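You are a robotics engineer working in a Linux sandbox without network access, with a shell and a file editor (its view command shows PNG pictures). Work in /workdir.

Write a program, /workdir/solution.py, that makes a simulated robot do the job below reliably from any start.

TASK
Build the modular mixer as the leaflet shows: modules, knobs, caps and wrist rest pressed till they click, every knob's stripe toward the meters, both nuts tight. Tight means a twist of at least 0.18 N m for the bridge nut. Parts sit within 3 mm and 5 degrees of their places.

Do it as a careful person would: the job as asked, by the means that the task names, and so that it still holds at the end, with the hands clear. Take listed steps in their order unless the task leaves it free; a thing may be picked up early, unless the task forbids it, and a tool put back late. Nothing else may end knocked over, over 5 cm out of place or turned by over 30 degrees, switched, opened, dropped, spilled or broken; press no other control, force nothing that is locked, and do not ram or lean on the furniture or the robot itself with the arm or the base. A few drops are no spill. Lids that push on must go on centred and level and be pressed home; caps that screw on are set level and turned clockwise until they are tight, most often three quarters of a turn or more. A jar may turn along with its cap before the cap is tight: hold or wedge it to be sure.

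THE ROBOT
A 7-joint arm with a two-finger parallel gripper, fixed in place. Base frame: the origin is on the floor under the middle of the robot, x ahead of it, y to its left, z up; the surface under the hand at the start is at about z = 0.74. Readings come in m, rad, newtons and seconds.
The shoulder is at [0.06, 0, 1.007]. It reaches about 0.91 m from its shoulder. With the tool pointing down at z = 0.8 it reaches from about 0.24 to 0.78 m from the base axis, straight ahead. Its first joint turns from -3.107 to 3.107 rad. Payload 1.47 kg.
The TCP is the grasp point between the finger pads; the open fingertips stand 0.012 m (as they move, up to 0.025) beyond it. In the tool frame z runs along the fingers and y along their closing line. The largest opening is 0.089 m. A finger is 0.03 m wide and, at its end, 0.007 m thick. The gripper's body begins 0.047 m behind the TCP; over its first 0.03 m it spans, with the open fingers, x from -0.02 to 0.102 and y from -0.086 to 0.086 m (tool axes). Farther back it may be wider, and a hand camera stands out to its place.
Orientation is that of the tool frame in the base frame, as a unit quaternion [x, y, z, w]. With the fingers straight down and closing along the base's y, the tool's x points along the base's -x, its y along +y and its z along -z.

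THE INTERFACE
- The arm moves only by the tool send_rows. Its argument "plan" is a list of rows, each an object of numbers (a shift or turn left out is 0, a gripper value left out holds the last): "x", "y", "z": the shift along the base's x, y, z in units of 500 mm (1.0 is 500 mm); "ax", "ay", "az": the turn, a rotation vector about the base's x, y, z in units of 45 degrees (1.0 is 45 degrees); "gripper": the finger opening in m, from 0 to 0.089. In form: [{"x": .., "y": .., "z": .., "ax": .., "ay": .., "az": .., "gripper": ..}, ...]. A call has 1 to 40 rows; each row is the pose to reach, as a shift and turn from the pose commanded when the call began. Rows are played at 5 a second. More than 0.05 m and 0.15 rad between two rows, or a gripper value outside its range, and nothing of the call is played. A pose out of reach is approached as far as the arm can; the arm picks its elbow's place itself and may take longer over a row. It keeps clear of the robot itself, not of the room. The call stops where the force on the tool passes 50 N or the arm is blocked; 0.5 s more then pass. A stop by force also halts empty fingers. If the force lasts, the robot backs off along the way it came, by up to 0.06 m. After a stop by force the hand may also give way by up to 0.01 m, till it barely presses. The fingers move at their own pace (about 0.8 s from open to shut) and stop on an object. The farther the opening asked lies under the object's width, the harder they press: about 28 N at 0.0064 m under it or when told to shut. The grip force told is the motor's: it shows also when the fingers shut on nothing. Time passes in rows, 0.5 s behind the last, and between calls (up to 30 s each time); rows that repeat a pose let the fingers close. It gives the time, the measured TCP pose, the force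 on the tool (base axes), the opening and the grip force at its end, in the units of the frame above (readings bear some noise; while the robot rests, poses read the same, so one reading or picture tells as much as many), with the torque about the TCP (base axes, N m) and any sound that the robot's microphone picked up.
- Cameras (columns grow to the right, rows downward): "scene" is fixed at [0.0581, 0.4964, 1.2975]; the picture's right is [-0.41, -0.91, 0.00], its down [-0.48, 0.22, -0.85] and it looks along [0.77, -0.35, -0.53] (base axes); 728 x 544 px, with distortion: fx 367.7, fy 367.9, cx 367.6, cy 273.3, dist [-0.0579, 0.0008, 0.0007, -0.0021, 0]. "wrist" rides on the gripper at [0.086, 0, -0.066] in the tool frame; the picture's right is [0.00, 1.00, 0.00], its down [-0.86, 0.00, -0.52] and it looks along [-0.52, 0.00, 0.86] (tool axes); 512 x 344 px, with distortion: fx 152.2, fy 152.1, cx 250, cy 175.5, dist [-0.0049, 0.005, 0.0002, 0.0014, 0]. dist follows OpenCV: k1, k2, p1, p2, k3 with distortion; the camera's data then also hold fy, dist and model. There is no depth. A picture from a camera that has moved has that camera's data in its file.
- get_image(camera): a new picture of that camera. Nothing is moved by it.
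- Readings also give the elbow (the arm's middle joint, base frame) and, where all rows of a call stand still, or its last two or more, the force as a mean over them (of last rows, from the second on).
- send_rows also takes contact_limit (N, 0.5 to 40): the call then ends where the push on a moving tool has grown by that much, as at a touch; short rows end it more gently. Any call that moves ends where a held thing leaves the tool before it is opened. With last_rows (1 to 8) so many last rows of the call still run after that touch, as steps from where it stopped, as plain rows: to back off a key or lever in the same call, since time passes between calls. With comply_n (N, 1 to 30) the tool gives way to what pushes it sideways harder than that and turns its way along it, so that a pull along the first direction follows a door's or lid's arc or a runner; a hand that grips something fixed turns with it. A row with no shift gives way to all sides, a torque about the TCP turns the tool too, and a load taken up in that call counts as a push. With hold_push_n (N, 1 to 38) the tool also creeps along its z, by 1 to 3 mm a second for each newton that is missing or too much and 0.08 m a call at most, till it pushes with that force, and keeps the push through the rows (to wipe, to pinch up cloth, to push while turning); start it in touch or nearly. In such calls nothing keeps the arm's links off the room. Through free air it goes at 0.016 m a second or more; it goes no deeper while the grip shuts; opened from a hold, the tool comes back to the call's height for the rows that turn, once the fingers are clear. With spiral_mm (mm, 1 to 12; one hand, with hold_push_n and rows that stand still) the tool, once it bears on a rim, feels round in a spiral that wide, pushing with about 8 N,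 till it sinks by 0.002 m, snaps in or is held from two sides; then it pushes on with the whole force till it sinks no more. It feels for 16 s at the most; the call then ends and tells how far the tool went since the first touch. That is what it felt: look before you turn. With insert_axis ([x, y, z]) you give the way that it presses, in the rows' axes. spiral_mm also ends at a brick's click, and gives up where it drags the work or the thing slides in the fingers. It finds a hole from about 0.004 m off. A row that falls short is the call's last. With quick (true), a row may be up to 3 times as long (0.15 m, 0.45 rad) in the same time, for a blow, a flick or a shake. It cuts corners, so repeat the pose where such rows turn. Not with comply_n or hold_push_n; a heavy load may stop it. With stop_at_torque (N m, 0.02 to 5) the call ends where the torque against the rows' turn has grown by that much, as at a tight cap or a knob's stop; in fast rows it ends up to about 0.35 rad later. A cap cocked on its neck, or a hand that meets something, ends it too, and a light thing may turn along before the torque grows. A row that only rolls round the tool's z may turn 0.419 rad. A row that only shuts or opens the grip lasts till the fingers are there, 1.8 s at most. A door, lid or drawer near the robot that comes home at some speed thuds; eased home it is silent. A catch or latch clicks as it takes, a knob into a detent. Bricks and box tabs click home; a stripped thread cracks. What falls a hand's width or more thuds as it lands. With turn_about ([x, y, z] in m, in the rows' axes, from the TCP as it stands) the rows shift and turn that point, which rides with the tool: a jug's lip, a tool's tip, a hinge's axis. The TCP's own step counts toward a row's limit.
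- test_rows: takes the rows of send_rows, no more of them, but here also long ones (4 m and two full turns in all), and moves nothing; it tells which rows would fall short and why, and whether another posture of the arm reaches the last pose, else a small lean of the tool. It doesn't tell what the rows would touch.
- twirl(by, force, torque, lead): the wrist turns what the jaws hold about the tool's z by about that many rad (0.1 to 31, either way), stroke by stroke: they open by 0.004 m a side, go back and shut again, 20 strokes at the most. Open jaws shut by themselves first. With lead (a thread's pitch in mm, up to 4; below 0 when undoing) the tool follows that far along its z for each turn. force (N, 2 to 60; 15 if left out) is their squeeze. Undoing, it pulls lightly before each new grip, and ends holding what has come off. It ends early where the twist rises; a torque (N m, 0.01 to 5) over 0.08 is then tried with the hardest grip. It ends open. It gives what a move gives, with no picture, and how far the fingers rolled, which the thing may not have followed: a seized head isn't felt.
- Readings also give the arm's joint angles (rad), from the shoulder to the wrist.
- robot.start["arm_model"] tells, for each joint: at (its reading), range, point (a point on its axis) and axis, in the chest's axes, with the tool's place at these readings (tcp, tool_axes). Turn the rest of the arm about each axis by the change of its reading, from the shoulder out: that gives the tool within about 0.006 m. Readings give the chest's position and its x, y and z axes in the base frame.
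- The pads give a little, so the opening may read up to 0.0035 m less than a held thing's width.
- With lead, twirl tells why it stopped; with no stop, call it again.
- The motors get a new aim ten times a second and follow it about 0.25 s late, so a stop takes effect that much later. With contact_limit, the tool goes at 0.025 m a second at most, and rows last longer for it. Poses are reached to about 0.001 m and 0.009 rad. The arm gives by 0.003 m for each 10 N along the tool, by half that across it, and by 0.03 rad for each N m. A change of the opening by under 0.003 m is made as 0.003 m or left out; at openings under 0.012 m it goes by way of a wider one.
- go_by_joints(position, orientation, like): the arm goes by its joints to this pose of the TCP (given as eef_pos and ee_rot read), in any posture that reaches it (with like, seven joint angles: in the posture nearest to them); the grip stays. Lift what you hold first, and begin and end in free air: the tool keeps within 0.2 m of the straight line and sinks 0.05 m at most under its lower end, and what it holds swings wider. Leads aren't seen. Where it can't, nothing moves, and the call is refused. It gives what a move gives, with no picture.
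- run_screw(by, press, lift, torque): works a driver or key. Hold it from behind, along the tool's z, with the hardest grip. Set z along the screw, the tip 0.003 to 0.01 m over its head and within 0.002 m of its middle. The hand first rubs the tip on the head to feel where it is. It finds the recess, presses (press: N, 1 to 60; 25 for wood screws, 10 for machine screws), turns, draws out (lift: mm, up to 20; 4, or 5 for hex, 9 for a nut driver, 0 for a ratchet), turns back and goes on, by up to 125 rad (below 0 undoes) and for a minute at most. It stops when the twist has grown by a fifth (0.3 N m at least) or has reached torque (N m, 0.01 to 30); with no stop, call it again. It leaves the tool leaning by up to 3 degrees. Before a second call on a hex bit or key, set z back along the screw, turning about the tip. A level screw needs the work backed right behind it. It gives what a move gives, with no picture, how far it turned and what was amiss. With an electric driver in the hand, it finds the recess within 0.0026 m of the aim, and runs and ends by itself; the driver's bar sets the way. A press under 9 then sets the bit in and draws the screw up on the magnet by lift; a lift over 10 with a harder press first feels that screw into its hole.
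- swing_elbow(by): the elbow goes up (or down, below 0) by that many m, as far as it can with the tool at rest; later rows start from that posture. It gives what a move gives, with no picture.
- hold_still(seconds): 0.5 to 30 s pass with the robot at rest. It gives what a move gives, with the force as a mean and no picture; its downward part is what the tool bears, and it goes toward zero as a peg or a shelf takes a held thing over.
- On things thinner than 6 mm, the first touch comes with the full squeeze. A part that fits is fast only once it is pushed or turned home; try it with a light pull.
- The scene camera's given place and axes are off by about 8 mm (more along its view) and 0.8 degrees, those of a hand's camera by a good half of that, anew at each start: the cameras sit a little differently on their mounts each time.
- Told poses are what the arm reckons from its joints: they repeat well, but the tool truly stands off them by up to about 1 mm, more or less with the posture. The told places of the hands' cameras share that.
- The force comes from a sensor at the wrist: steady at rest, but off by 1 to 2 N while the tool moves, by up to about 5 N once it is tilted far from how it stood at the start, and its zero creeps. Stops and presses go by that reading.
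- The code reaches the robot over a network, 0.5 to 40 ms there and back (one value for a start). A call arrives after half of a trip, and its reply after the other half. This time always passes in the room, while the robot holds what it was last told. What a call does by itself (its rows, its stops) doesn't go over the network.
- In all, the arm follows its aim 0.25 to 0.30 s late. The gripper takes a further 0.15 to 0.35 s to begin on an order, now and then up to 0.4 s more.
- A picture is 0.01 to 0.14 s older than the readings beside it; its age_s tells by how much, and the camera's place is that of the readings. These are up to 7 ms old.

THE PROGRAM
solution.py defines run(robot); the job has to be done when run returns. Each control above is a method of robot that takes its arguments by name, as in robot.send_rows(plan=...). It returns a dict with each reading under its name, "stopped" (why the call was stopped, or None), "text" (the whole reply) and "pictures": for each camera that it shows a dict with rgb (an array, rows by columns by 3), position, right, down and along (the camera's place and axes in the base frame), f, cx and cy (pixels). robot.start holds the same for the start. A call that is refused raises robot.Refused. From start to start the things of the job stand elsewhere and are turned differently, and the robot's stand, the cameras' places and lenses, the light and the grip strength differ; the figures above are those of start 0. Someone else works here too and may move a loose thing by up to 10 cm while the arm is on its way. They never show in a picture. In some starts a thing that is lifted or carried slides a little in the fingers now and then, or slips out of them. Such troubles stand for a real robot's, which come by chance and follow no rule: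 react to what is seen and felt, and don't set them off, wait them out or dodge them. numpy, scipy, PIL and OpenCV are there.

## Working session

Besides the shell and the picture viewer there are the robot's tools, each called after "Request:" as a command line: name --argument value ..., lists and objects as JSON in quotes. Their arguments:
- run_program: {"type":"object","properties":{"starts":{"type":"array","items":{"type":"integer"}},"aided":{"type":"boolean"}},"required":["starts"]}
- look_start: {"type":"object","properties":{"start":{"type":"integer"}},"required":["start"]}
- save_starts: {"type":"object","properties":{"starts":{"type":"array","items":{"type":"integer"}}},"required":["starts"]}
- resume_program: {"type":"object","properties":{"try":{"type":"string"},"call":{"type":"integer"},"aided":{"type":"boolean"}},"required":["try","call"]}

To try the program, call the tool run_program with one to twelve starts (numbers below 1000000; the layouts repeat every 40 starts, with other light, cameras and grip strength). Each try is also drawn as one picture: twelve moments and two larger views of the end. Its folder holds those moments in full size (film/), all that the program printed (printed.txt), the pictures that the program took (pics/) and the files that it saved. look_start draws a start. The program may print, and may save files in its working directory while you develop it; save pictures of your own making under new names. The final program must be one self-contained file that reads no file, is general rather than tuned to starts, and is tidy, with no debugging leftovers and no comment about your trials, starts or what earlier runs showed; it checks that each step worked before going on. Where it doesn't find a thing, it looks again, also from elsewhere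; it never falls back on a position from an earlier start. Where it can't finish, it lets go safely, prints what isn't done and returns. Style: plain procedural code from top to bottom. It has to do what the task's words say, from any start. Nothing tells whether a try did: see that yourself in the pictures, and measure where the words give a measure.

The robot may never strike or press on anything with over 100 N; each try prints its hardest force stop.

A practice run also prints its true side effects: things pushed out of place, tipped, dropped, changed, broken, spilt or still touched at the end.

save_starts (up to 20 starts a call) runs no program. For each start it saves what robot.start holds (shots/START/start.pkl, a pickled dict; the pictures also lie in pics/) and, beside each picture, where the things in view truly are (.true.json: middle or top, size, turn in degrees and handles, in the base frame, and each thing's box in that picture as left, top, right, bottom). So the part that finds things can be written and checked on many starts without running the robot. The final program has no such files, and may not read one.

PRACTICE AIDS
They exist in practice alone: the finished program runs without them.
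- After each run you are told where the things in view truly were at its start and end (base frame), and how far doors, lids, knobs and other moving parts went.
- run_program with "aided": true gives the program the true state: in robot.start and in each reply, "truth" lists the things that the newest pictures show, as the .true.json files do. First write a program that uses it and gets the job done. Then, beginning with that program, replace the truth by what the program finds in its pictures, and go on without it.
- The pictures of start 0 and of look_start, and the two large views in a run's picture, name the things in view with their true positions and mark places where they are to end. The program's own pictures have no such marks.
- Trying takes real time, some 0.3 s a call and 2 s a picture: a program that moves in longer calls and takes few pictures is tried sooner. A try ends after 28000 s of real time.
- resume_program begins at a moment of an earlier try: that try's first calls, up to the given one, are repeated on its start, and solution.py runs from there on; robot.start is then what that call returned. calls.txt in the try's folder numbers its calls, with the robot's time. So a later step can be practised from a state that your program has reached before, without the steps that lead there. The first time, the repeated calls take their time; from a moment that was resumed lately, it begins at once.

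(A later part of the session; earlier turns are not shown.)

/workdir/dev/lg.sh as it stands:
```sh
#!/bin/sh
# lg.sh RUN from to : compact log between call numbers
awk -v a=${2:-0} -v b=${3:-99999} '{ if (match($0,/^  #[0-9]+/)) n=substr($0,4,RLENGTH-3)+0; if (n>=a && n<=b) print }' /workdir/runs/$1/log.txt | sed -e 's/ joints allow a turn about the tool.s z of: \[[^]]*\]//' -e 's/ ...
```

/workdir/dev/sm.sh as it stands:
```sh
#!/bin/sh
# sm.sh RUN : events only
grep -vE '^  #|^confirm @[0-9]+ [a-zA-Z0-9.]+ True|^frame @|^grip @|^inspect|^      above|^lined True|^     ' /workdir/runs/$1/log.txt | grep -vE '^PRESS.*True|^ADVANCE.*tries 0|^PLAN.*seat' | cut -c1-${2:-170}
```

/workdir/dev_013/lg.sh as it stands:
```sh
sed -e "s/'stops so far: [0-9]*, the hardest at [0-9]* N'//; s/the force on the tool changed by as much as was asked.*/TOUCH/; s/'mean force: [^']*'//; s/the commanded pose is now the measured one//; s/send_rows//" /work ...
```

Request:
run_program --starts '[0,9,19,35,63,71,94,1,2,3,4,5]' --aided true

```text
start 0: the program ran to its end; ended at 1745 s after 820 calls; force stops 0; side effects: none; picture: runs/014_start0/film.png
truly, at the start (base frame, m): mixer frame middle [0.57, 0.153, 0.783], turned -174.0 degrees; meter bridge middle [0.852, -0.179, 0.755], turned -172.0 degrees; microphone module middle [0.657, 0.479, 0.768], turned -85.0 degrees; guitar module middle [0.663, 0.341, 0.768], turned -96.0 degrees; line module middle [0.601, 0.579, 0.768], turned -95.0 degrees; master module middle [0.655, 0.41, 0.768], turned -90.0 degrees; push-on knob middle [0.816, -0.068, 0.749], turned -1.0 degrees; push-on knob middle [0.596, -0.329, 0.749], turned -43.0 degrees; push-on knob middle [0.754, -0.103, 0.749], turned -80.0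 degrees; push-on knob middle [0.607, -0.171, 0.749], turned 56.0 degrees; push-on knob middle [0.651, -0.147, 0.749], turned -114.0 degrees; push-on knob middle [0.539, -0.266, 0.749], turned 93.0 degrees; push-on knob middle [0.626, -0.033, 0.749], turned 113.0 degrees; push-on knob middle [0.541, -0.045, 0.749], turned -104.0 degrees; fader cap middle [0.511, -0.091, 0.748], turned 123.0 degrees; fader cap middle [0.561, -0.22, 0.748], turned -50.0 degrees
truly, at the end (base frame, m): mixer frame middle [0.57, 0.153, 0.783], turned -174.0 degrees; meter bridge middle [0.581, 0.051, 0.8], turned -174.0 degrees; microphone module middle [0.635, 0.162, 0.776], turned -174.0 degrees; guitar module middle [0.592, 0.158, 0.776], turned -174.0 degrees; line module middle [0.548, 0.153, 0.776], turned -175.0 degrees; master module middle [0.504, 0.149, 0.776], turned -175.0 degrees; push-on knob middle [0.554, 0.092, 0.795], turned -178.0 degrees; push-on knob middle [0.598, 0.096, 0.795], turned -175.0 degrees; push-on knob middle [0.642, 0.101, 0.795], turned -176.0 degrees; push-on knob middle [0.51, 0.087, 0.795], turned 159.0 degrees; push-on knob middle [0.55, 0.126, 0.795], turned -174.0 degrees; push-on knob middle [0.507, 0.121, 0.795], turned -173.0 degrees; push-on knob middle [0.638, 0.134, 0.795], turned -175.0 degrees; push-on knob middle [0.594, 0.13, 0.795], turned -175.0 degrees; fader cap middle [0.499, 0.207, 0.793], turned -174.0 degrees; fader cap middle [0.543, 0.211, 0.793], turned 6.0 degrees
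The mixer is built.
calls 820 lost mod100 mod129 mod139 miss res621 res631 res641 res671 res682 res693 res723 res734 res745 real 1770

start 9: the program ran to its end; ended at 4433 s after 2595 calls; force stops 2, the hardest at 50 N; side effects: none; picture: runs/014_start9/film.png
truly, at the start (base frame, m): mixer frame middle [0.491, 0.107, 0.783], turned 90.0 degrees; meter bridge middle [0.599, -0.155, 0.755], turned -111.0 degrees; microphone module middle [0.592, 0.458, 0.761], turned -82.0 degrees; guitar module middle [0.508, 0.276, 0.768], turned -87.0 degrees; line module middle [0.428, 0.578, 0.761], turned 120.0 degrees; master module middle [0.5, 0.361, 0.761], turned 87.0 degrees; push-on knob middle [0.376, -0.167, 0.749], turned -110.0 degrees; push-on knob middle [0.471, -0.266, 0.749], turned -1.0 degrees; push-on knob middle [0.325, -0.122, 0.749], turned -51.0 degrees; push-on knob middle [0.453, -0.164, 0.749], turned -79.0 degrees; push-on knob middle [0.353, -0.274, 0.749], turned 99.0 degrees; push-on knob middle [0.287, 0.238, 0.749], turned 94.0 degrees; push-on knob middle [0.345, -0.046, 0.749], turned -16.0 degrees; push-on knob middle [0.521, -0.383, 0.749], turned 62.0 degrees; fader cap middle [0.357, -0.397, 0.748], turned 98.0 degrees; fader cap middle [0.303, 0.103, 0.748], turned -115.0 degrees
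truly, at the end (base frame, m): mixer frame middle [0.469, 0.105, 0.783], turned 91.0 degrees; meter bridge middle [0.599, -0.155, 0.755], turned -111.0 degrees; microphone module middle [0.472, 0.039, 0.776], turned 91.0 degrees; guitar module middle [0.471, 0.083, 0.776], turned 90.0 degrees; line module middle [0.353, 0.584, 0.768], turned 160.0 degrees; master module middle [0.47, 0.171, 0.776], turned 91.0 degrees; push-on knob middle [0.518, 0.274, 0.749], turned 100.0 degrees; push-on knob middle [0.409, 0.126, 0.768], turned 87.0 degrees; push-on knob middle [0.41, 0.038, 0.795], turned 111.0 degrees; push-on knob middle [0.408, 0.17, 0.795], turned 89.0 degrees; push-on knob middle [0.444, 0.038, 0.795], turned 91.0 degrees; push-on knob middle [0.442, 0.17, 0.795], turned 91.0 degrees; push-on knob middle [0.447, 0.273, 0.749], turned 92.0 degrees; push-on knob middle [0.443, 0.083, 0.795], turned 88.0 degrees; fader cap middle [0.357, -0.397, 0.748], turned 98.0 degrees; fader cap middle [0.303, 0.103, 0.748], turned -115.0 degrees
Stopped: there is no room to put the knob down
Not mounted: line module, red knob, red knob, blue knob, white cap, white cap, white cap, white cap, bridge, rest, gold nut, gold nut
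calls 2595 lost mod74 mod144 mod154 mod164 mod174 mod184 mod243 mod253 mod263 mod273 mod283 mod293 mod303 mod313 fra1716 miss mod226 kno335 kno346 kno357 kno426 kno437 kno448 kno476 kno487 kno497 kno521 kno532 kno543 kno594 kno605 kno616 kno644 kno653 kno664 kno717 kno725 kno736 kno763 kno771 kno781 kno809 kno820 kno831 kno859 kno870 kno881 kno909 kno920 kno931 kno956 kno967 kno978 kno1006 kno1014 kno1025 kno1053 kno1064 kno1075 kno1103 kno1111 kno1122 kno1150 kno1161 kno1172 kno1200 kno1211 kno1221 kno1251 kno1262 kno1273 kno1303 kno1314 kno1325 kno1351 kno1362 kno1370 kno1398 kno1409 kno1417 kno1449 kno1485 kno1496 kno1507 kno1532 kno1543 kno1554 kno1582 kno1593 kno1604 kno1630 kno1641 kno1649 kno1677 kno1688 kno1696 kno1728 kno1739 kno1747 kno1775 kno1786 kno1796 kno1823 kno1832 kno1843 kno1871 kno1882 kno1893 kno1923 kno1934 kno1943 kno1971 kno1982 kno1993 kno2090 kno2101 kno2109 kno2139 kno2147 kno2158 kno2188 kno2201 kno2212 kno2240 kno2248 kno2259 kno2287 kno2298 kno2307 kno2332 kno2343 kno2353 kno2381 kno2392 kno2403 kno2431 kno2442 kno2453 kno2478 kno2489 kno2500 kno2522 kno2533 kno2544 kno2574 kno2585 real 4010

start 19: the program ran to its end; ended at 2074 s after 1040 calls; force stops 0; side effects: none; picture: runs/014_start19/film.png
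truly, at the start (base frame, m): mixer frame middle [0.628, -0.006, 0.783], turned 6.0 degrees; meter bridge middle [0.597, -0.264, 0.755], turned -93.0 degrees; microphone module middle [0.622, 0.341, 0.761], turned -89.0 degrees; guitar module middle [0.616, 0.199, 0.761], turned 90.0 degrees; line module middle [0.58, 0.526, 0.761], turned -60.0 degrees; master module middle [0.604, 0.263, 0.768], turned -89.0 degrees; push-on knob middle [0.674, -0.271, 0.749], turned -3.0 degrees; push-on knob middle [0.57, -0.411, 0.749], turned 164.0 degrees; push-on knob middle [0.504, -0.349, 0.749], turned 116.0 degrees; push-on knob middle [0.456, -0.107, 0.749], turned 30.0 degrees; push-on knob middle [0.417, -0.203, 0.749], turned -137.0 degrees; push-on knob middle [0.802, -0.157, 0.749], turned -34.0 degrees; push-on knob middle [0.816, -0.216, 0.749], turned 86.0 degrees; push-on knob middle [0.553, -0.509, 0.749], turned 137.0 degrees; fader cap middle [0.672, -0.38, 0.748], turned 74.0 degrees; fader cap middle [0.459, -0.26, 0.748], turned -23.0 degrees
truly, at the end (base frame, m): mixer frame middle [0.629, -0.003, 0.783], turned 5.0 degrees; meter bridge middle [0.621, 0.099, 0.8], turned 5.0 degrees; microphone module middle [0.564, -0.011, 0.776], turned 5.0 degrees; guitar module middle [0.607, -0.007, 0.776], turned 5.0 degrees; line module middle [0.651, -0.003, 0.776], turned 5.0 degrees; master module middle [0.695, 0.001, 0.776], turned 5.0 degrees; push-on knob middle [0.646, 0.059, 0.795], turned 6.0 degrees; push-on knob middle [0.558, 0.051, 0.795], turned 6.0 degrees; push-on knob middle [0.602, 0.055, 0.795], turned 6.0 degrees; push-on knob middle [0.689, 0.062, 0.795], turned 7.0 degrees; push-on knob middle [0.693, 0.029, 0.795], turned 6.0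 degrees; push-on knob middle [0.605, 0.021, 0.795], turned 6.0 degrees; push-on knob middle [0.561, 0.017, 0.795], turned 6.0 degrees; push-on knob middle [0.649, 0.025, 0.795], turned 6.0 degrees; fader cap middle [0.657, -0.061, 0.793], turned -175.0 degrees; fader cap middle [0.701, -0.057, 0.793], turned 6.0 degrees
The mixer is built.
calls 1040 lost res865 miss bri546 bri556 bri566 bri592 bri602 res631 res642 res653 res682 res693 res704 res734 res745 res756 res783 res794 res805 res834 res845 res856 res892 res903 res914 res941 res952 res963 real 2099

start 35: the program ran to its end; ended at 6313 s after 3648 calls; force stops 1, the hardest at 50 N; side effects: none; picture: runs/014_start35/film.png
truly, at the start (base frame, m): mixer frame middle [0.371, 0.447, 0.783], turned -45.0 degrees; meter bridge middle [0.634, 0.324, 0.755], turned -49.0 degrees; microphone module middle [0.12, 0.665, 0.768], turned -45.0 degrees; guitar module middle [0.218, 0.563, 0.768], turned -43.0 degrees; line module middle [0.035, 0.793, 0.761], turned -82.0 degrees; master module middle [0.161, 0.61, 0.768], turned -44.0 degrees; push-on knob middle [0.437, 0.176, 0.749], turned -174.0 degrees; push-on knob middle [0.607, 0.055, 0.749], turned -129.0 degrees; push-on knob middle [0.678, 0.147, 0.749], turned -74.0 degrees; push-on knob middle [0.556, 0.29, 0.749], turned -177.0 degrees; push-on knob middle [0.462, 0.128, 0.749], turned 14.0 degrees; push-on knob middle [0.464, 0.276, 0.749], turned -80.0 degrees; push-on knob middle [0.518, 0.032, 0.749], turned -53.0 degrees; push-on knob middle [0.434, 0.238, 0.749], turned 136.0 degrees; fader cap middle [0.465, 0.042, 0.748], turned -63.0 degrees; fader cap middle [0.76, 0.246, 0.748], turned 180.0 degrees
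truly, at the end (base frame, m): mixer frame middle [0.373, 0.449, 0.783], turned -44.0 degrees; meter bridge middle [0.446, 0.522, 0.8], turned -44.0 degrees; microphone module middle [0.325, 0.494, 0.776], turned -44.0 degrees; guitar module middle [0.356, 0.463, 0.776], turned -44.0 degrees; line module middle [0.035, 0.793, 0.761], turned -82.0 degrees; master module middle [0.419, 0.401, 0.776], turned -45.0 degrees; push-on knob middle [0.399, 0.507, 0.795], turned -44.0 degrees; push-on knob middle [0.519, 0.346, 0.749], turned -45.0 degrees; push-on knob middle [0.463, 0.445, 0.795], turned -45.0 degrees; push-on knob middle [0.368, 0.538, 0.795], turned -44.0 degrees; push-on knob middle [0.438, 0.421, 0.795], turned -46.0 degrees; push-on knob middle [0.344, 0.514, 0.795], turned -44.0 degrees; push-on knob middle [0.472, 0.297, 0.749], turned -45.0 degrees; push-on knob middle [0.375, 0.483, 0.795], turned -44.0 degrees; fader cap middle [0.255, 0.32, 0.748], turned -43.0 degrees; fader cap middle [0.303, 0.274, 0.748], turned 135.0 degrees
Not mounted: module, red knob, blue knob, white cap, white cap, rest
calls 3648 lost mod36 kno1065 res3183 res3515 res3533 miss kno266 kno277 kno288 kno315 kno326 kno337 kno365 kno376 kno387 kno414 kno425 kno436 kno461 kno472 kno483 kno513 kno524 kno535 kno563 kno574 kno585 kno611 kno622 kno633 kno658 kno669 kno680 kno731 kno742 kno753 kno781 kno792 kno803 kno831 kno840 kno851 kno879 kno890 kno901 kno926 kno937 kno948 kno975 kno986 kno994 kno1024 kno1035 kno1046 kno1088 kno1099 kno1108 kno1136 kno1147 kno1158 kno1186 kno1197 kno1208 kno1234 kno1245 kno1256 kno1284 kno1295 kno1306 kno1334 kno1342 kno1353 kno1381 kno1392 kno1403 kno1428 kno1439 kno1450 kno1478 kno1489 kno1500 kno1528 kno1539 kno1550 kno1578 kno1589 kno1600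 kno1626 kno1637 kno1648 kno1673 kno1684 kno1695 kno1720 kno1731 kno1742 cap1789 cap1798 cap1807 cap1835 cap1846 cap1854 cap1901 cap1912 cap1923 cap1951 cap1962 cap1973 cap2001 cap2012 cap2023 cap2051 cap2062 cap2073 cap2112 cap2123 cap2134 cap2162 cap2173 cap2184 cap2212 cap2223 cap2234 cap2260 cap2271 cap2282 cap2309 cap2320 cap2331 cap2357 cap2368 cap2376 cap2403 cap2414 cap2425 cap2453 cap2464 cap2475 cap2503 cap2514 cap2522 cap2547 cap2558 cap2569 cap2597 cap2605 cap2616 cap2644 cap2655 cap2666 cap2691 cap2702 cap2713 cap2741 cap2751 cap2761 cap2787 cap2798 cap2806 cap2831 cap2842 cap2853 cap2881 cap2892 cap2903 cap2928 cap2939 cap2950 cap2978 cap2989 cap3000 cap3028 cap3039 cap3048 cap3076 cap3084 cap3093 cap3121 cap3131 cap3142 res3228 res3239 res3250 res3280 res3291 res3299 res3328 res3339 res3350 res3380 res3391 res3402 res3432 res3443 res3454 res3484 res3495 res3506 real 5519

start 63: the program ran to its end; ended at 5451 s after 2904 calls; force stops 3, the hardest at 50 N; side effects: none; picture: runs/014_start63/film.png
truly, at the start (base frame, m): mixer frame middle [0.427, -0.05, 0.783], turned -90.0 degrees; meter bridge middle [0.531, -0.366, 0.755], turned -89.0 degrees; microphone module middle [0.433, 0.281, 0.768], turned -95.0 degrees; guitar module middle [0.376, 0.13, 0.761], turned 96.0 degrees; line module middle [0.537, 0.447, 0.761], turned 135.0 degrees; master module middle [0.474, 0.211, 0.768], turned -88.0 degrees; push-on knob middle [0.479, -0.439, 0.749], turned 122.0 degrees; push-on knob middle [0.272, -0.188, 0.749], turned -68.0 degrees; push-on knob middle [0.609, -0.212, 0.749], turned 45.0 degrees; push-on knob middle [0.369, -0.465, 0.749], turned -116.0 degrees; push-on knob middle [0.453, -0.335, 0.749],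 turned 76.0 degrees; push-on knob middle [0.314, -0.22, 0.749], turned 84.0 degrees; push-on knob middle [0.525, -0.226, 0.749], turned -126.0 degrees; push-on knob middle [0.608, -0.123, 0.749], turned -136.0 degrees; fader cap middle [0.391, -0.236, 0.748], turned 178.0 degrees; fader cap middle [0.263, -0.44, 0.748], turned 68.0 degrees
truly, at the end (base frame, m): mixer frame middle [0.429, -0.05, 0.783], turned -90.0 degrees; meter bridge middle [0.531, -0.366, 0.755], turned -89.0 degrees; microphone module middle [0.427, 0.016, 0.776], turned -90.0 degrees; guitar module middle [0.427, -0.028, 0.776], turned -90.0 degrees; line module middle [0.443, 0.421, 0.768], turned 138.0 degrees; master module middle [0.427, -0.116, 0.776], turned -89.0 degrees; push-on knob middle [0.489, 0.016, 0.795], turned -90.0 degrees; push-on knob middle [0.489, -0.116, 0.795], turned -89.0 degrees; push-on knob middle [0.65, -0.035, 0.749], turned 168.0 degrees; push-on knob middle [0.489, -0.028, 0.796], turned -92.0 degrees; push-on knob middle [0.451, -0.23, 0.749], turned -91.0 degrees; push-on knob middle [0.455, -0.028, 0.796], turned -91.0 degrees; push-on knob middle [0.455, 0.016, 0.795], turned -90.0 degrees; push-on knob middle [0.455, -0.116, 0.795], turned -90.0 degrees; fader cap middle [0.369, 0.015, 0.793], turned -90.0 degrees; fader cap middle [0.369, -0.117, 0.793], turned 91.0 degrees
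Stopped: there is no room to put the cap down
Not mounted: module, red knob, blue knob, white cap, white cap, bridge, rest, gold nut, gold nut
calls 2904 lost mod250 mod282 mod292 mod302 mod312 mod322 mod332 mod359 mod369 mod379 mod389 mod399 mod441 mod449 mod457 mod465 mod473 kno1179 kno1258 kno1258 kno1267 kno1275 kno1537 kno1588 kno1608 kno1610 miss kno654 kno663 kno674 kno702 kno713 kno722 kno770 kno781 kno792 kno820 kno831 kno842 kno872 kno883 kno894 kno939 kno950 kno961 kno988 kno999 kno1010 kno1038 kno1049 kno1060 kno1090 kno1101 kno1112 kno1140 kno1151 kno1160 kno1208 kno1219 kno1230 kno1298 kno1309 kno1320 kno1345 kno1353 kno1364 kno1390 kno1401 kno1412 kno1440 kno1448 kno1459 kno1487 kno1498 kno1509 cap1651 cap1662 cap1673 cap1726 cap1737 cap1748 cap1776 cap1787 cap1798 cap1823 cap1834 cap1845 cap1873 cap1884 cap1897 cap1925 cap1936 cap1947 cap1974 cap1985 cap1996 cap2024 cap2035 cap2046 cap2076 cap2087 cap2100 cap2126 cap2137 cap2148 cap2175 cap2186 cap2197 cap2225 cap2236 cap2247 cap2275 cap2286 cap2297 cap2323 cap2336 cap2347 cap2372 cap2383 cap2394 cap2422 cap2437 cap2452 cap2480 cap2491 cap2499 cap2525 cap2536 cap2547 cap2575 cap2586 cap2597 cap2625 cap2636 cap2647 cap2677 cap2688 cap2699 cap2727 cap2738 cap2749 cap2777 cap2792 cap2803 cap2831 cap2842 cap2853 cap2878 cap2891 cap2902 real 5329

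start 71: the program ran to its end; ended at 6391 s after 3857 calls; force stops 2, the hardest at 50 N; side effects: none; picture: runs/014_start71/film.png
truly, at the start (base frame, m): mixer frame middle [0.578, 0.05, 0.783], turned -90.0 degrees; meter bridge middle [0.664, -0.257, 0.755], turned -94.0 degrees; microphone module middle [0.653, 0.545, 0.761], turned -117.0 degrees; guitar module middle [0.514, 0.241, 0.761], turned -90.0 degrees; line module middle [0.621, 0.421, 0.761], turned 84.0 degrees; master module middle [0.597, 0.337, 0.768], turned -89.0 degrees; push-on knob middle [0.543, -0.297, 0.749], turned 86.0 degrees; push-on knob middle [0.421, -0.071, 0.749], turned 125.0 degrees; push-on knob middle [0.571, -0.166, 0.749], turned 12.0 degrees; push-on knob middle [0.73, -0.225, 0.749], turned 33.0 degrees; push-on knob middle [0.437, -0.21, 0.749], turned -26.0 degrees; push-on knob middle [0.719, -0.135, 0.749], turned -32.0 degrees; push-on knob middle [0.588, -0.373, 0.749], turned 18.0 degrees; push-on knob middle [0.494, -0.43, 0.749], turned -21.0 degrees; fader cap middle [0.475, -0.298, 0.748], turned 159.0 degrees; fader cap middle [0.404, -0.003, 0.748], turned 35.0 degrees
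truly, at the end (base frame, m): mixer frame middle [0.58, 0.051, 0.783], turned -91.0 degrees; meter bridge middle [0.684, 0.049, 0.8], turned -91.0 degrees; microphone module middle [0.653, 0.545, 0.761], turned -117.0 degrees; guitar module middle [0.578, 0.073, 0.776], turned -91.0 degrees; line module middle [0.578, 0.029, 0.776], turned -91.0 degrees; master module middle [0.577, -0.015, 0.776], turned -91.0 degrees; push-on knob middle [0.545, 0.297, 0.749], turned -91.0 degrees; push-on knob middle [0.569, 0.225, 0.749], turned -91.0 degrees; push-on knob middle [0.639, -0.016, 0.795], turned -92.0 degrees; push-on knob middle [0.64, 0.028, 0.795], turned -90.0 degrees; push-on knob middle [0.605, -0.016, 0.795], turned -90.0 degrees; push-on knob middle [0.497, 0.225, 0.749], turned -90.0 degrees; push-on knob middle [0.606, 0.029, 0.795], turned -92.0 degrees; push-on knob middle [0.606, 0.072, 0.795], turned -90.0 degrees; fader cap middle [0.425, 0.202, 0.748], turned -90.0 degrees; fader cap middle [0.401, 0.13, 0.748], turned 89.0 degrees
Not mounted: module, red knob, red knob, blue knob, white cap, white cap
calls 3857 lost miss kno193 kno204 kno215 kno264 kno275 kno285 kno356 kno365 kno376 kno428 kno439 kno450 kno502 kno513 kno524 kno552 kno561 kno572 kno598 kno609 kno620 kno648 kno659 kno670 kno698 kno709 kno720 kno748 kno759 kno770 kno794 kno805 kno816 kno844 kno855 kno866 kno894 kno905 kno916 kno944 kno955 kno966 kno994 kno1005 kno1016 kno1044 kno1055 kno1066 kno1092 kno1103 kno1112 kno1137 kno1148 kno1159 kno1184 kno1195 kno1206 kno1232 kno1243 kno1254 kno1282 kno1293 kno1304 kno1332 kno1343 kno1354 kno1381 kno1392 kno1403 kno1428 kno1437 kno1447 kno1475 kno1486 kno1497 kno1522 kno1533 kno1544 kno1572 kno1583 kno1594 kno1622 kno1633 kno1642 kno1670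 kno1681 kno1692 kno1717 kno1728 kno1739 kno1765 kno1776 kno1787 kno1815 kno1826 kno1837 kno1865 kno1873 kno1884 kno1909 kno1920 kno1931 kno1959 kno1970 kno1981 kno2009 kno2020 kno2031 kno2059 kno2070 kno2081 kno2109 kno2120 kno2131 kno2159 kno2170 kno2181 kno2209 kno2220 kno2231 kno2259 kno2270 kno2278 kno2303 kno2314 kno2325 cap2353 cap2364 cap2375 cap2424 cap2435 cap2446 cap2495 cap2506 cap2517 cap2545 cap2556 cap2567 cap2592 cap2603 cap2614 cap2642 cap2653 cap2662 cap2684 cap2695 cap2706 cap2734 cap2742 cap2753 cap2778 cap2789 cap2800 cap2828 cap2839 cap2850 cap2878 cap2887 cap2898 cap2923 cap2934 cap2945 cap2967 cap2978 cap2989 cap3017 cap3028 cap3039 cap3064 cap3075 cap3086 cap3114 cap3125 cap3136 cap3164 cap3175 cap3186 cap3214 cap3225 cap3236 cap3264 cap3275 cap3286 cap3314 cap3325 cap3336 cap3364 cap3375 cap3383 cap3411 cap3422 cap3433 cap3461 cap3474 cap3485 cap3513 cap3524 cap3535 cap3563 cap3574 cap3585 cap3613 cap3624 cap3635 cap3663 cap3674 cap3685 cap3707 cap3718 cap3729 real 5520

start 94: the program ran to its end; ended at 3307 s after 1159 calls; force stops 0; side effects: none; picture: runs/014_start94/film.png
truly, at the start (base frame, m): mixer frame middle [0.467, -0.015, 0.783], turned 8.0 degrees; meter bridge middle [0.639, -0.302, 0.755], turned -96.0 degrees; microphone module middle [0.633, 0.363, 0.768], turned -90.0 degrees; guitar module middle [0.564, 0.176, 0.768], turned -86.0 degrees; line module middle [0.507, 0.536, 0.761], turned 47.0 degrees; master module middle [0.569, 0.274, 0.761], turned -86.0 degrees; push-on knob middle [0.684, -0.131, 0.749], turned 168.0 degrees; push-on knob middle [0.489, -0.287, 0.749], turned -166.0 degrees; push-on knob middle [0.378, -0.419, 0.749], turned -135.0 degrees; push-on knob middle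 [0.382, -0.315, 0.749], turned -20.0 degrees; push-on knob middle [0.566, -0.24, 0.749], turned 103.0 degrees; push-on knob middle [0.519, -0.488, 0.749], turned 178.0 degrees; push-on knob middle [0.437, -0.404, 0.749], turned 22.0 degrees; push-on knob middle [0.586, -0.459, 0.749], turned 64.0 degrees; fader cap middle [0.717, -0.212, 0.748], turned 171.0 degrees; fader cap middle [0.427, -0.342, 0.748], turned 39.0 degrees
truly, at the end (base frame, m): mixer frame middle [0.455, 0.032, 0.783], turned 2.0 degrees; meter bridge middle [0.446, 0.168, 0.8], turned 24.0 degrees; microphone module middle [0.389, 0.028, 0.776], turned 2.0 degrees; guitar module middle [0.433, 0.029, 0.776], turned 2.0 degrees; line module middle [0.477, 0.031, 0.776], turned 2.0 degrees; master module middle [0.521, 0.032, 0.776], turned 2.0 degrees; push-on knob middle [0.519, 0.094, 0.795], turned 3.0 degrees; push-on knob middle [0.387, 0.09, 0.795], turned 2.0 degrees; push-on knob middle [0.431, 0.091, 0.795], turned -1.0 degrees; push-on knob middle [0.475, 0.093, 0.795], turned 3.0 degrees; push-on knob middle [0.52, 0.06, 0.795], turned 4.0 degrees; push-on knob middle [0.432, 0.057, 0.795], turned 3.0 degrees; push-on knob middle [0.476, 0.059, 0.795], turned 3.0 degrees; push-on knob middle [0.388, 0.056, 0.795], turned 1.0 degrees; fader cap middle [0.717, -0.212, 0.748], turned 171.0 degrees; fader cap middle [0.436, -0.029, 0.793], turned 3.0 degrees
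Not mounted: white cap, bridge, rest
calls 1159 lost kno204 bri489 bri538 bri585 bri630 bri638 bri683 bri703 bri711 bri721 bri768 bri815 bri862 bri909 bri921 res933 res949 res963 res990 res1017 res1095 fra1109 miss bri465 bri477 bri487 real 2998

start 1: the program ran to its end; ended at 1891 s after 626 calls; force stops 0; side effects: none; picture: runs/014_start1/film.png
truly, at the start (base frame, m): mixer frame middle [0.478, 0.05, 0.783], turned -90.0 degrees; meter bridge middle [0.568, -0.239, 0.755], turned -86.0 degrees; microphone module middle [0.505, 0.385, 0.768], turned -90.0 degrees; guitar module middle [0.531, 0.211, 0.768], turned -91.0 degrees; line module middle [0.593, 0.485, 0.761], turned -103.0 degrees; master module middle [0.493, 0.308, 0.768], turned -92.0 degrees; push-on knob middle [0.645, 0.132, 0.749], turned 177.0 degrees; push-on knob middle [0.395, -0.142, 0.749], turned -131.0 degrees; push-on knob middle [0.49, -0.408, 0.749], turned 140.0 degrees; push-on knob middle [0.64, 0.044, 0.749], turned -86.0 degrees; push-on knob middle [0.514, -0.333, 0.749], turned -78.0 degrees; push-on knob middle [0.322, -0.359, 0.749], turned 86.0 degrees; push-on knob middle [0.463, -0.115, 0.749], turned -146.0 degrees; push-on knob middle [0.314, 0.065, 0.749], turned -176.0 degrees; fader cap middle [0.402, -0.255, 0.748], turned 166.0 degrees; fader cap middle [0.309, -0.259, 0.748], turned 143.0 degrees
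truly, at the end (base frame, m): mixer frame middle [0.478, 0.05, 0.783], turned -90.0 degrees; meter bridge middle [0.58, 0.049, 0.8], turned -90.0 degrees; microphone module middle [0.475, 0.116, 0.776], turned -90.0 degrees; guitar module middle [0.475, 0.072, 0.776], turned -90.0 degrees; line module middle [0.475, 0.028, 0.776], turned -90.0 degrees; master module middle [0.475, -0.016, 0.776], turned -90.0 degrees; push-on knob middle [0.645, 0.132, 0.749], turned 177.0 degrees; push-on knob middle [0.537, 0.116, 0.795], turned -90.0 degrees; push-on knob middle [0.537, -0.016, 0.795], turned -93.0 degrees; push-on knob middle [0.503, -0.016, 0.795], turned -89.0 degrees; push-on knob middle [0.503, 0.028, 0.795], turned -90.0 degrees; push-on knob middle [0.503, 0.072, 0.795], turned -90.0 degrees; push-on knob middle [0.503, 0.116, 0.795], turned -91.0 degrees; fader cap middle [0.417, 0.072, 0.793], turned -89.0 degrees; fader cap middle [0.417, 0.028, 0.793], turned -90.0 degrees; fader cap middle [0.417, -0.016, 0.793], turned -90.0 degrees
Not mounted: red knob, red knob
calls 626 lost kno250 kno331 kno339 kno347 kno376 nut589 miss mod152 mod162 real 1845

start 2: the program ran to its end; ended at 1396 s after 605 calls; force stops 0; side effects: none; picture: runs/014_start2/film.png
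truly, at the start (base frame, m): mixer frame middle [0.633, 0.045, 0.783], turned -84.0 degrees; meter bridge middle [0.618, -0.423, 0.755], turned 177.0 degrees; microphone module middle [0.622, 0.37, 0.768], turned -89.0 degrees; guitar module middle [0.753, 0.23, 0.768], turned -99.0 degrees; line module middle [0.677, 0.515, 0.761], turned -54.0 degrees; master module middle [0.655, 0.31, 0.768], turned -90.0 degrees; push-on knob middle [0.565, -0.162, 0.749], turned 3.0 degrees; push-on knob middle [0.65, -0.16, 0.749], turned 154.0 degrees; push-on knob middle [0.431, 0.011, 0.749], turned -54.0 degrees; push-on knob middle [0.456, -0.372, 0.749], turned 52.0 degrees; push-on knob middle [0.705, -0.329, 0.749], turned 55.0 degrees; push-on knob middle [0.542, -0.245, 0.749], turned 142.0 degrees; push-on knob middle [0.604, -0.204, 0.749], turned 85.0 degrees; push-on knob middle [0.703, -0.14, 0.749], turned 29.0 degrees; fader cap middle [0.643, -0.282, 0.748], turned 49.0 degrees; fader cap middle [0.445, -0.284, 0.748], turned 7.0 degrees
truly, at the end (base frame, m): mixer frame middle [0.633, 0.045, 0.783], turned -84.0 degrees; meter bridge middle [0.618, -0.423, 0.755], turned 177.0 degrees; microphone module middle [0.625, 0.111, 0.776], turned -85.0 degrees; guitar module middle [0.629, 0.067, 0.776], turned -85.0 degrees; line module middle [0.633, 0.023, 0.776], turned -85.0 degrees; master module middle [0.637, -0.021, 0.776], turned -84.0 degrees; push-on knob middle [0.695, 0.029, 0.795], turned -85.0 degrees; push-on knob middle [0.686, 0.116, 0.795], turned -83.0 degrees; push-on knob middle [0.699, -0.015, 0.795], turned -84.0 degrees; push-on knob middle [0.691, 0.073, 0.795], turned -84.0 degrees; push-on knob middle [0.661, 0.026, 0.795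], turned -84.0 degrees; push-on knob middle [0.657, 0.069, 0.795], turned -84.0 degrees; push-on knob middle [0.652, 0.113, 0.795], turned -84.0 degrees; push-on knob middle [0.665, -0.018, 0.795], turned -84.0 degrees; fader cap middle [0.571, 0.061, 0.793], turned 96.0 degrees; fader cap middle [0.575, 0.018, 0.793], turned 95.0 degrees
Not mounted: bridge
calls 605 lost kno260 miss real 1370

start 3: the program ran to its end; ended at 1541 s after 642 calls; force stops 0; side effects: none; picture: runs/014_start3/film.png
truly, at the start (base frame, m): mixer frame middle [0.507, -0.057, 0.783], turned -167.0 degrees; meter bridge middle [0.57, -0.33, 0.755], turned -88.0 degrees; microphone module middle [0.51, 0.284, 0.768], turned -81.0 degrees; guitar module middle [0.522, 0.141, 0.768], turned -96.0 degrees; line module middle [0.567, 0.416, 0.761], turned 100.0 degrees; master module middle [0.505, 0.21, 0.768], turned -90.0 degrees; push-on knob middle [0.314, -0.152, 0.749], turned -155.0 degrees; push-on knob middle [0.321, -0.495, 0.749], turned 31.0 degrees; push-on knob middle [0.362, -0.262, 0.749], turned 86.0 degrees; push-on knob middle [0.373, -0.408, 0.749], turned 53.0 degrees; push-on knob middle [0.303, 0.049, 0.749], turned 113.0 degrees; push-on knob middle [0.63, -0.301, 0.749], turned 37.0 degrees; push-on knob middle [0.296, -0.427, 0.749], turned 60.0 degrees; push-on knob middle [0.517, -0.439, 0.749], turned 121.0 degrees; fader cap middle [0.538, -0.507, 0.748], turned 113.0 degrees; fader cap middle [0.569, -0.462, 0.748], turned 91.0 degrees
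truly, at the end (base frame, m): mixer frame middle [0.507, -0.057, 0.783], turned -167.0 degrees; meter bridge middle [0.529, -0.157, 0.8], turned -167.0 degrees; microphone module middle [0.571, -0.039, 0.776], turned -167.0 degrees; guitar module middle [0.528, -0.049, 0.776], turned -167.0 degrees; line module middle [0.485, -0.059, 0.776], turned -167.0 degrees; master module middle [0.442, -0.069, 0.776], turned -167.0 degrees; push-on knob middle [0.456, -0.13, 0.795], turned -167.0 degrees; push-on knob middle [0.542, -0.11, 0.795], turned -167.0 degrees; push-on knob middle [0.499, -0.12, 0.795], turned -167.0 degrees; push-on knob middle [0.585, -0.1, 0.795], turned -161.0 degrees; push-on knob middle [0.448, -0.097, 0.795], turned -167.0 degrees; push-on knob middle [0.491, -0.087, 0.795], turned -167.0 degrees; push-on knob middle [0.577, -0.066, 0.795], turned -167.0 degrees; push-on knob middle [0.534, -0.077, 0.795], turned -168.0 degrees; fader cap middle [0.472, -0.003, 0.793], turned -165.0 degrees; fader cap middle [0.515, 0.007, 0.793], turned -167.0 degrees
The mixer is built.
calls 642 lost miss res530 res541 res552 real 1749

start 4: the program ran to its end; ended at 1307 s after 514 calls; force stops 0; side effects: none; picture: runs/014_start4/film.png
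truly, at the start (base frame, m): mixer frame middle [0.542, 0.113, 0.783], turned -88.0 degrees; meter bridge middle [0.672, -0.237, 0.755], turned -95.0 degrees; microphone module middle [0.618, 0.432, 0.768], turned -93.0 degrees; guitar module middle [0.567, 0.286, 0.768], turned -85.0 degrees; line module middle [0.504, 0.569, 0.761], turned 70.0 degrees; master module middle [0.577, 0.36, 0.768], turned -94.0 degrees; push-on knob middle [0.55, -0.07, 0.749], turned 46.0 degrees; push-on knob middle [0.616, -0.068, 0.749], turned 48.0 degrees; push-on knob middle [0.602, -0.359, 0.749], turned 77.0 degrees; push-on knob middle [0.529, -0.407, 0.749], turned -96.0 degrees; push-on knob middle [0.382, 0.142, 0.749], turned 20.0 degrees; push-on knob middle [0.559, -0.242, 0.749], turned 117.0 degrees; push-on knob middle [0.429, -0.245, 0.749], turned 69.0 degrees; push-on knob middle [0.374, 0.015, 0.749], turned 180.0 degrees; fader cap middle [0.559, -0.16, 0.748], turned 57.0 degrees; fader cap middle [0.498, -0.153, 0.748], turned -152.0 degrees
truly, at the end (base frame, m): mixer frame middle [0.542, 0.113, 0.783], turned -88.0 degrees; meter bridge middle [0.645, 0.116, 0.8], turned -88.0 degrees; microphone module middle [0.537, 0.178, 0.776], turned -88.0 degrees; guitar module middle [0.539, 0.134, 0.776], turned -88.0 degrees; line module middle [0.541, 0.091, 0.776], turned -88.0 degrees; master module middle [0.543, 0.047, 0.776], turned -88.0 degrees; push-on knob middle [0.603, 0.093, 0.795], turned -87.0 degrees; push-on knob middle [0.604, 0.049, 0.795], turned -86.0 degrees; push-on knob middle [0.599, 0.181, 0.795], turned -87.0 degrees; push-on knob middle [0.601, 0.137, 0.795], turned -89.0 degrees; push-on knob middle [0.57, 0.048, 0.795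], turned -90.0 degrees; push-on knob middle [0.567, 0.135, 0.795], turned -87.0 degrees; push-on knob middle [0.569, 0.092, 0.795], turned -87.0 degrees; push-on knob middle [0.565, 0.18, 0.795], turned -87.0 degrees; fader cap middle [0.481, 0.132, 0.793], turned 92.0 degrees; fader cap middle [0.479, 0.176, 0.793], turned -87.0 degrees
The mixer is built.
calls 514 lost kno165 cap397 miss real 1318

start 5: the program ran to its end; ended at 1289 s after 513 calls; force stops 0; side effects: none; picture: runs/014_start5/film.png
truly, at the start (base frame, m): mixer frame middle [0.478, 0.0, 0.783], turned -90.0 degrees; meter bridge middle [0.43, -0.346, 0.755], turned -87.0 degrees; microphone module middle [0.595, 0.339, 0.761], turned 92.0 degrees; guitar module middle [0.54, 0.179, 0.768], turned -100.0 degrees; line module middle [0.585, 0.446, 0.761], turned 98.0 degrees; master module middle [0.505, 0.26, 0.768], turned -90.0 degrees; push-on knob middle [0.493, -0.439, 0.749], turned -117.0 degrees; push-on knob middle [0.357, -0.185, 0.749], turned 108.0 degrees; push-on knob middle [0.369, -0.373, 0.749], turned -161.0 degrees; push-on knob middle [0.577, -0.481, 0.749], turned 70.0 degrees; push-on knob middle [0.302, -0.316, 0.749], turned -25.0 degrees; push-on knob middle [0.557, -0.175, 0.749], turned 12.0 degrees; push-on knob middle [0.314, -0.057, 0.749], turned -123.0 degrees; push-on knob middle [0.491, -0.281, 0.749], turned 160.0 degrees; fader cap middle [0.409, -0.56, 0.748], turned 151.0 degrees; fader cap middle [0.323, -0.25, 0.748], turned -12.0 degrees
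truly, at the end (base frame, m): mixer frame middle [0.478, 0.0, 0.783], turned -90.0 degrees; meter bridge middle [0.58, 0.001, 0.8], turned -90.0 degrees; microphone module middle [0.475, 0.066, 0.776], turned -90.0 degrees; guitar module middle [0.475, 0.022, 0.776], turned -90.0 degrees; line module middle [0.475, -0.022, 0.776], turned -90.0 degrees; master module middle [0.475, -0.066, 0.776], turned -90.0 degrees; push-on knob middle [0.537, -0.066, 0.795], turned -90.0 degrees; push-on knob middle [0.537, 0.066, 0.795], turned -90.0 degrees; push-on knob middle [0.537, 0.022, 0.795], turned -89.0 degrees; push-on knob middle [0.537, -0.022, 0.795], turned -91.0 degrees; push-on knob middle [0.503, -0.066, 0.795], turned -89.0 degrees; push-on knob middle [0.503, 0.022, 0.795], turned -90.0 degrees; push-on knob middle [0.503, 0.066, 0.795], turned -90.0 degrees; push-on knob middle [0.503, -0.022, 0.795], turned -91.0 degrees; fader cap middle [0.417, 0.022, 0.793], turned -90.0 degrees; fader cap middle [0.417, 0.066, 0.793], turned 90.0 degrees
The mixer is built.
calls 513 lost miss bri438 real 1234
```

```bash
cd /workdir
for s in 0 3 5; do echo == $s; dev/sm.sh 014_start$s 150 | head -40; done
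```

```text
== 0
FOUND 4s mount (4.6 0.8 -5.2|-0.4 0.5 -0.0) missing []
PLAN module2.master cost 0.55 w8 tilt 12 spin 1.0 land (592.0 368.0 739.8|-70.1 -0.0 0.0) side [ 0.  0. -1.] 0.5s
ADVANCE module2.master tries 1 call 66
PLAN module3.mic cost 0.83 w8 tilt 24 spin 1.1 land (568.0 368.0 739.8|-64.6 0.0 -0.0) side [ 0.  0. -1.] 0.5s
LOSE module3.mic (656.2 479.9 739.8|-84.1 0.4 0.2) call 100 by ['build', 'advance', 'pick', 'still_held']
RECOVER ['module3.mic'] call 102
FOUND 5s mount (4.6 0.8 -5.2|-0.4 0.5 -0.0) missing []
PLAN module4.line cost 0.96 w8 tilt 24 spin 0.8 land (544.0 344.0 739.8|-75.0 0.0 0.0) side [ 0.  0. -1.] 0.5s
ADVANCE module4.line tries 1 call 125
LOSE module4.line (544.1 345.6 740.1|-74.6 -0.1 0.2) call 129 by ['advance', 'pick', 'confirm']
confirm @129 module4.line False 0.44 None  
RECOVER ['module4.line'] call 129
FOUND 16s mount (4.6 0.8 -5.2|-0.4 0.5 -0.0) missing []
ADVANCE module4.line tries 2 call 135
LOSE module4.line (544.4 344.6 739.8|-75.3 -0.0 -0.0) call 139 by ['advance', 'pick', 'confirm']
confirm @139 module4.line False 0.44 None  
RECOVER ['module4.line'] call 139
FOUND 16s mount (4.6 0.8 -5.2|-0.4 0.5 -0.0) missing []
ADVANCE module4.line tries 3 call 145
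ADVANCE module3.mic tries 1 call 167
PLAN module3.mic cost 1.22 w24 tilt 24 spin -0.7 land (568.0 368.0 739.8|-62.8 0.0 0.0) side [ 0.  0. -1.] 0.5s
ADVANCE module3.mic tries 2 call 184
PLAN knob6.red cost 0.67 w19 tilt 12 spin -2.6 land (616.0 -64.0 740.0|20.2 -0.0 0.0) side [ 0.  0. -1.] 0.5s
ADVANCE knob6.red tries 1 call 422
PLAN bridge17.None cost 0.50 w36 tilt 36 spin 0.6 land (616.0 -88.0 740.0|-171.8 -0.0 -0.0) side [ 0.  0. -1.] 0.5s
ADVANCE bridge17.None tries 1 call 579
PRESS rest18.None False 
PRESS rest18.None False 
PRESS rest18.None False 
ADVANCE rest18.None tries 1 call 648
PRESS rest18.None False 
PRESS rest18.None False 
PRESS rest18.None False 
ADVANCE rest18.None tries 2 call 700
PRESS rest18.None False 
PRESS rest18.None False 
PRESS rest18.None False 
ADVANCE rest18.None tries 3 call 752
== 3
FOUND 99s mount (2.9 1.2 -5.2|-0.2 0.7 -0.0) missing ['cap16.white']
RECOVER ['cap16.white'] call 46
FOUND 3s mount (2.9 1.2 -5.2|-0.2 0.7 -0.0) missing []
PLAN module4.None cost 1.64 w8 tilt 42 spin 1.5 land (496.0 368.0 739.8|99.5 -0.0 -0.0) side [ 0.  0. -1.] 0.4s
ADVANCE module4.None tries 1 call 145
PRESS rest18.None False 
PRESS rest18.None False 
PRESS rest18.None False 
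ADVANCE rest18.None tries 1 call 559
PLAN nut20.gold cost 0.32 w26 tilt 12 spin 0.1 land (568.0 -256.0 740.0|0.0 -0.0 0.0) side [ 0.  0. -1.] 1.0s
ADVANCE nut20.gold tries 1 call 619
== 5
FOUND 5s mount (3.7 -0.5 -8.6|0.1 0.4 -0.6) missing []
PLAN module4.None cost 1.53 w8 tilt 49 spin 1.6 land (544.0 296.0 739.8|92.4 0.0 0.0) side [ 0.  0. -1.] 0.5s
ADVANCE module4.None tries 1 call 91
PLAN module3.None cost 1.53 w8 tilt 49 spin 1.5 land (520.0 344.0 739.8|98.5 -0.0 0.0) side [ 0.  0. -1.] 0.4s
ADVANCE module3.None tries 1 call 128
PRESS bridge17.None False 
```

```bash
cd /workdir && dev/lg.sh 014_start3 519 532; dev/lg.sh 014_start3 575 590;  echo; dev/lg.sh 014_start5 430 450
```

```text
#519 3 t1039 p[291.0 221.5 769.1] F[0.0 -0.8 0.1] Tz0.01 w30.0 g28
#520 19 t1043 p[482.1 47.1 832.1] F[0.2 -0.5 -0.5] Tz-0.01 w30.0 g28
frame @521 0.63 (-0.4 -0.8 0.0|-0.0 -0.0 0.0) ERR[-0.2 0.7 -0.5|0.2] tilt 0 mixe
grip @521 rest18.None 0.71 change (0.5 -0.0 0.7|0.3 0.1 -0.1) 
#522 2 t1044 p[482.2 48.0 826.7] F[0.2 -0.8 -0.5] Tz-0.01 w30.0 g28
#523 2 t1046 p[481.7 47.2 826.7] F[0.2 -0.8 -0.6] Tz-0.01 w30.0 g28
#524 2 t1046 p[482.5 48.6 827.0] F[0.3 -0.8 -0.4] Tz-0.01 w30.0 g28
#525 2 t1047 p[481.9 47.4 826.8] F[0.2 -0.8 -0.5] Tz-0.01 w30.0 g27
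lined True (-0.5 -0.2 12.4|0.1 -0.0 0.1)
#526 9{cl3} t1049 p[482.5 47.2 820.9] F[0.1 -0.9 -0.7] Tz-0.03 w30.0 g28 stopped in row 5: TOUCH
above 6.5
#527 6{hp8} t1051 p[482.8 46.9 815.7] F[-3.1 -1.2 7.5] Tz-0.01 w30.0 g28
above 1.3
#528 6{hp16} t1052 p[482.8 46.8 815.6] F[-6.5 -1.5 13.9] Tz-0.02 w30.0 g28
above 1.2
#529 6{hp24} t1054 p[482.9 46.7 814.7] F[-8.9 -2.7 22.4] Tz-0.02 w30.0 g28
above 0.3
#530 6{hp32} t1056 p[484.7 47.2 810.2] F[-11.7 -2.3 32.0] Tz-0.06 w30.0 g27
PRESS rest18.None False 
above -4.2
#531 8 t1058 p[482.8 47.1 820.8] F[0.4 -1.0 -0.6] Tz-0.02 w30.0 g28
#532 3 t1059 p[482.0 48.4 832.4] F[0.3 -0.6 -0.5] Tz-0.01 w30.0 g28
frame @533 0.63 (0.2 -0.1 0.0|-0.0 -0.0 0.0) ERR[-0.3 0.7 -0.5|0.2] tilt 0 mixe
grip @533 rest18.None 0.63 change (0.3 -1.3 0.6|0.1 0.2 -0.2) 
#575 2 t1120 p[482.9 47.4 827.0] F[0.1 -0.7 -0.7] Tz0.01 w30.0 g28
#576 2 t1121 p[481.6 46.9 826.4] F[0.1 -0.8 -0.8] Tz0.00 w30.0 g28
lined True (-0.5 -0.6 11.7|-0.0 0.2 -0.2)
#577 9{cl3} t1123 p[481.8 47.0 816.6] F[0.2 -0.8 0.3] Tz-0.02 w30.0 g28 stopped in row 8: TOUCH
above 1.9
#578 6{hp16} t1125 p[482.5 47.2 816.2] F[-5.8 -2.1 14.9] Tz-0.03 w30.0 g28
above 1.5
#579 6{hp24} t1126 p[482.5 47.2 816.0] F[-9.8 -2.6 23.6] Tz-0.02 w30.0 g28
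above 1.3
#580 6{hp32} t1128 p[483.9 47.2 810.1] F[-10.6 -2.6 31.7] Tz-0.05 w30.0 g28 heard: snap
PRESS rest18.None True : snap
#581 3 t1130 p[483.9 47.2 810.1] F[0.1 -0.8 0.0] Tz0.00 w39.3 g0
#582 4 t1132 p[481.6 47.7 834.6] F[0.2 -1.0 0.0] Tz0.00 w39.3 g0
ADVANCE nut19.gold tries 0 call 582
#583 32 t1140 p[469.1 -359.4 818.7] F[0.5 -0.8 -0.1] Tz0.00 w88.8 g0
confirm @584 nut19.gold True 0.72 (506.2 -385.1 740.0|0.0 0.0 0.0) moved 0.6 
inspect nut19.gold (506.2 -385.1 740.0|0.0 0.0 0.0) 
PLAN nut19.gold cost 0.30 w26 tilt 0 spin -0.1 seat (87.5 106.7 75.0|180.0 0.0 0.0) 0.5s
#585 8 t1143 p[506.5 -385.4 805.7] F[0.2 -0.8 -0.4] Tz0.00 w72.9 g0
confirm @586 nut19.gold True 0.81 (506.3 -384.8 740.0|0.0 0.0 0.0) moved 0.4 
#587 2 t1145 p[506.6 -385.5 805.9] F[0.1 -0.8 0.0] Tz0.00 w38.0 g0
#588 3 t1146 p[506.6 -385.3 793.2] F[0.2 -0.9 0.3] Tz-0.01 w38.0 g0
#589 6{cl6} t1148 p[507.0 -385.6 770.4] F[0.2 -0.9 0.1] Tz0.00 w38.0 g0
#590 3 t1150 p[506.9 -385.6 770.4] F[0.2 -0.7 0.2] Tz-0.01 w25.2 g28

#430 24 t811 p[582.8 0.0 871.2] F[0.9 0.3 -2.6] Tz0.02 w36.0 g28
frame @431 0.69 (0.2 -0.1 0.0|-0.2 0.0 -0.0) ERR[2.1 0.3 -0.5|-0.3] tilt 0 mixe
grip @431 bridge17.None 0.85 change (-0.3 0.8 0.1|0.1 -0.5 -1.5) ERR[1.3 0.5 -0.4|-0.5] tilt 0 mete
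#432 2 t812 p[582.0 -0.8 864.9] F[0.8 0.1 -2.7] Tz0.01 w36.0 g28
#433 2 t814 p[581.9 -0.8 865.1] F[0.9 0.1 -2.7] Tz0.01 w36.0 g28
#434 2 t814 p[582.1 0.1 865.4] F[0.9 0.2 -2.7] Tz0.02 w36.0 g28
#435 2 t816 p[583.1 -0.3 865.5] F[0.8 0.2 -2.7] Tz0.01 w36.0 g28
lined True (-0.3 0.8 43.9|-0.1 0.3 -0.3)
#436 25{cl3} t817 p[582.8 0.0 861.7] F[1.0 0.1 -2.5] Tz0.00 w36.0 g27 stopped in row 5: TOUCH
above 40.1
#437 6{hp8} t819 p[583.5 -0.2 861.7] F[-0.4 0.9 5.2] Tz-0.10 w36.0 g27
above 40.1
#438 6{hp8, 'spiral_mm': 3} t826 p[579.7 2.3 829.1] F[2.1 0.8 -2.6] Tz0.02 w36.0 g28 the tool went since the first touch: [-0.0038, 0.0023, -0.0329] stopped in row 6: it sank and bears again, or is he
above 7.7
PRESS bridge17.None False 
#439 13 t830 p[579.8 2.3 875.0] F[0.8 0.0 -2.6] Tz0.00 w36.0 g28
#440 2 t831 p[582.4 -0.1 871.5] F[0.9 0.3 -2.5] Tz0.01 w36.0 g28
frame @441 0.69 (0.1 -0.3 -0.0|0.0 0.0 -0.0) ERR[1.8 0.2 -0.5|-0.2] tilt 0 mixe
grip @441 bridge17.None 0.85 change (-0.4 0.7 -0.3|-0.2 -2.2 -1.4) ERR[0.8 -0.1 -0.0|0.0] tilt 3 mete
#442 2 t832 p[582.4 0.9 864.9] F[0.8 0.2 -2.7] Tz0.00 w36.0 g28
#443 2 t833 p[582.4 0.8 865.2] F[0.9 0.0 -2.8] Tz0.00 w36.0 g28
#444 2 t834 p[582.1 0.1 865.5] F[0.9 0.3 -2.7] Tz0.01 w36.0 g28
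#445 2 t835 p[582.1 0.9 865.7] F[1.0 -0.1 -2.5] Tz0.01 w36.0 g28
lined True (-0.3 -0.1 44.2|-0.1 0.2 0.0)
#446 25{cl3} t836 p[582.3 1.0 861.5] F[0.6 0.2 -2.1] Tz-0.01 w36.0 g28 stopped in row 5: TOUCH
above 40.0
#447 6{hp8} t838 p[582.8 1.1 861.5] F[-0.6 0.0 5.5] Tz-0.15 w36.0 g28
above 40.0
#448 6{hp8, 'spiral_mm': 3} t847 p[579.7 -1.0 821.5] F[2.7 -0.4 -1.2] Tz-0.06 w36.0 g28 the tool went since the first touch: [-0.0034, -0.002, -0.04] stopped in row 6: it sank and bears again, or is h
above 0.1
PRESS bridge17.None True 
#449 3 t848 p[579.7 -1.0 821.5] F[0.9 0.0 0.0] Tz0.03 w45.6 g0
#450 4 t850 p[579.5 -0.9 861.3] F[0.9 0.2 -0.2] Tz0.03 w45.6 g0
ADVANCE rest18.None tries 0 call 450
```

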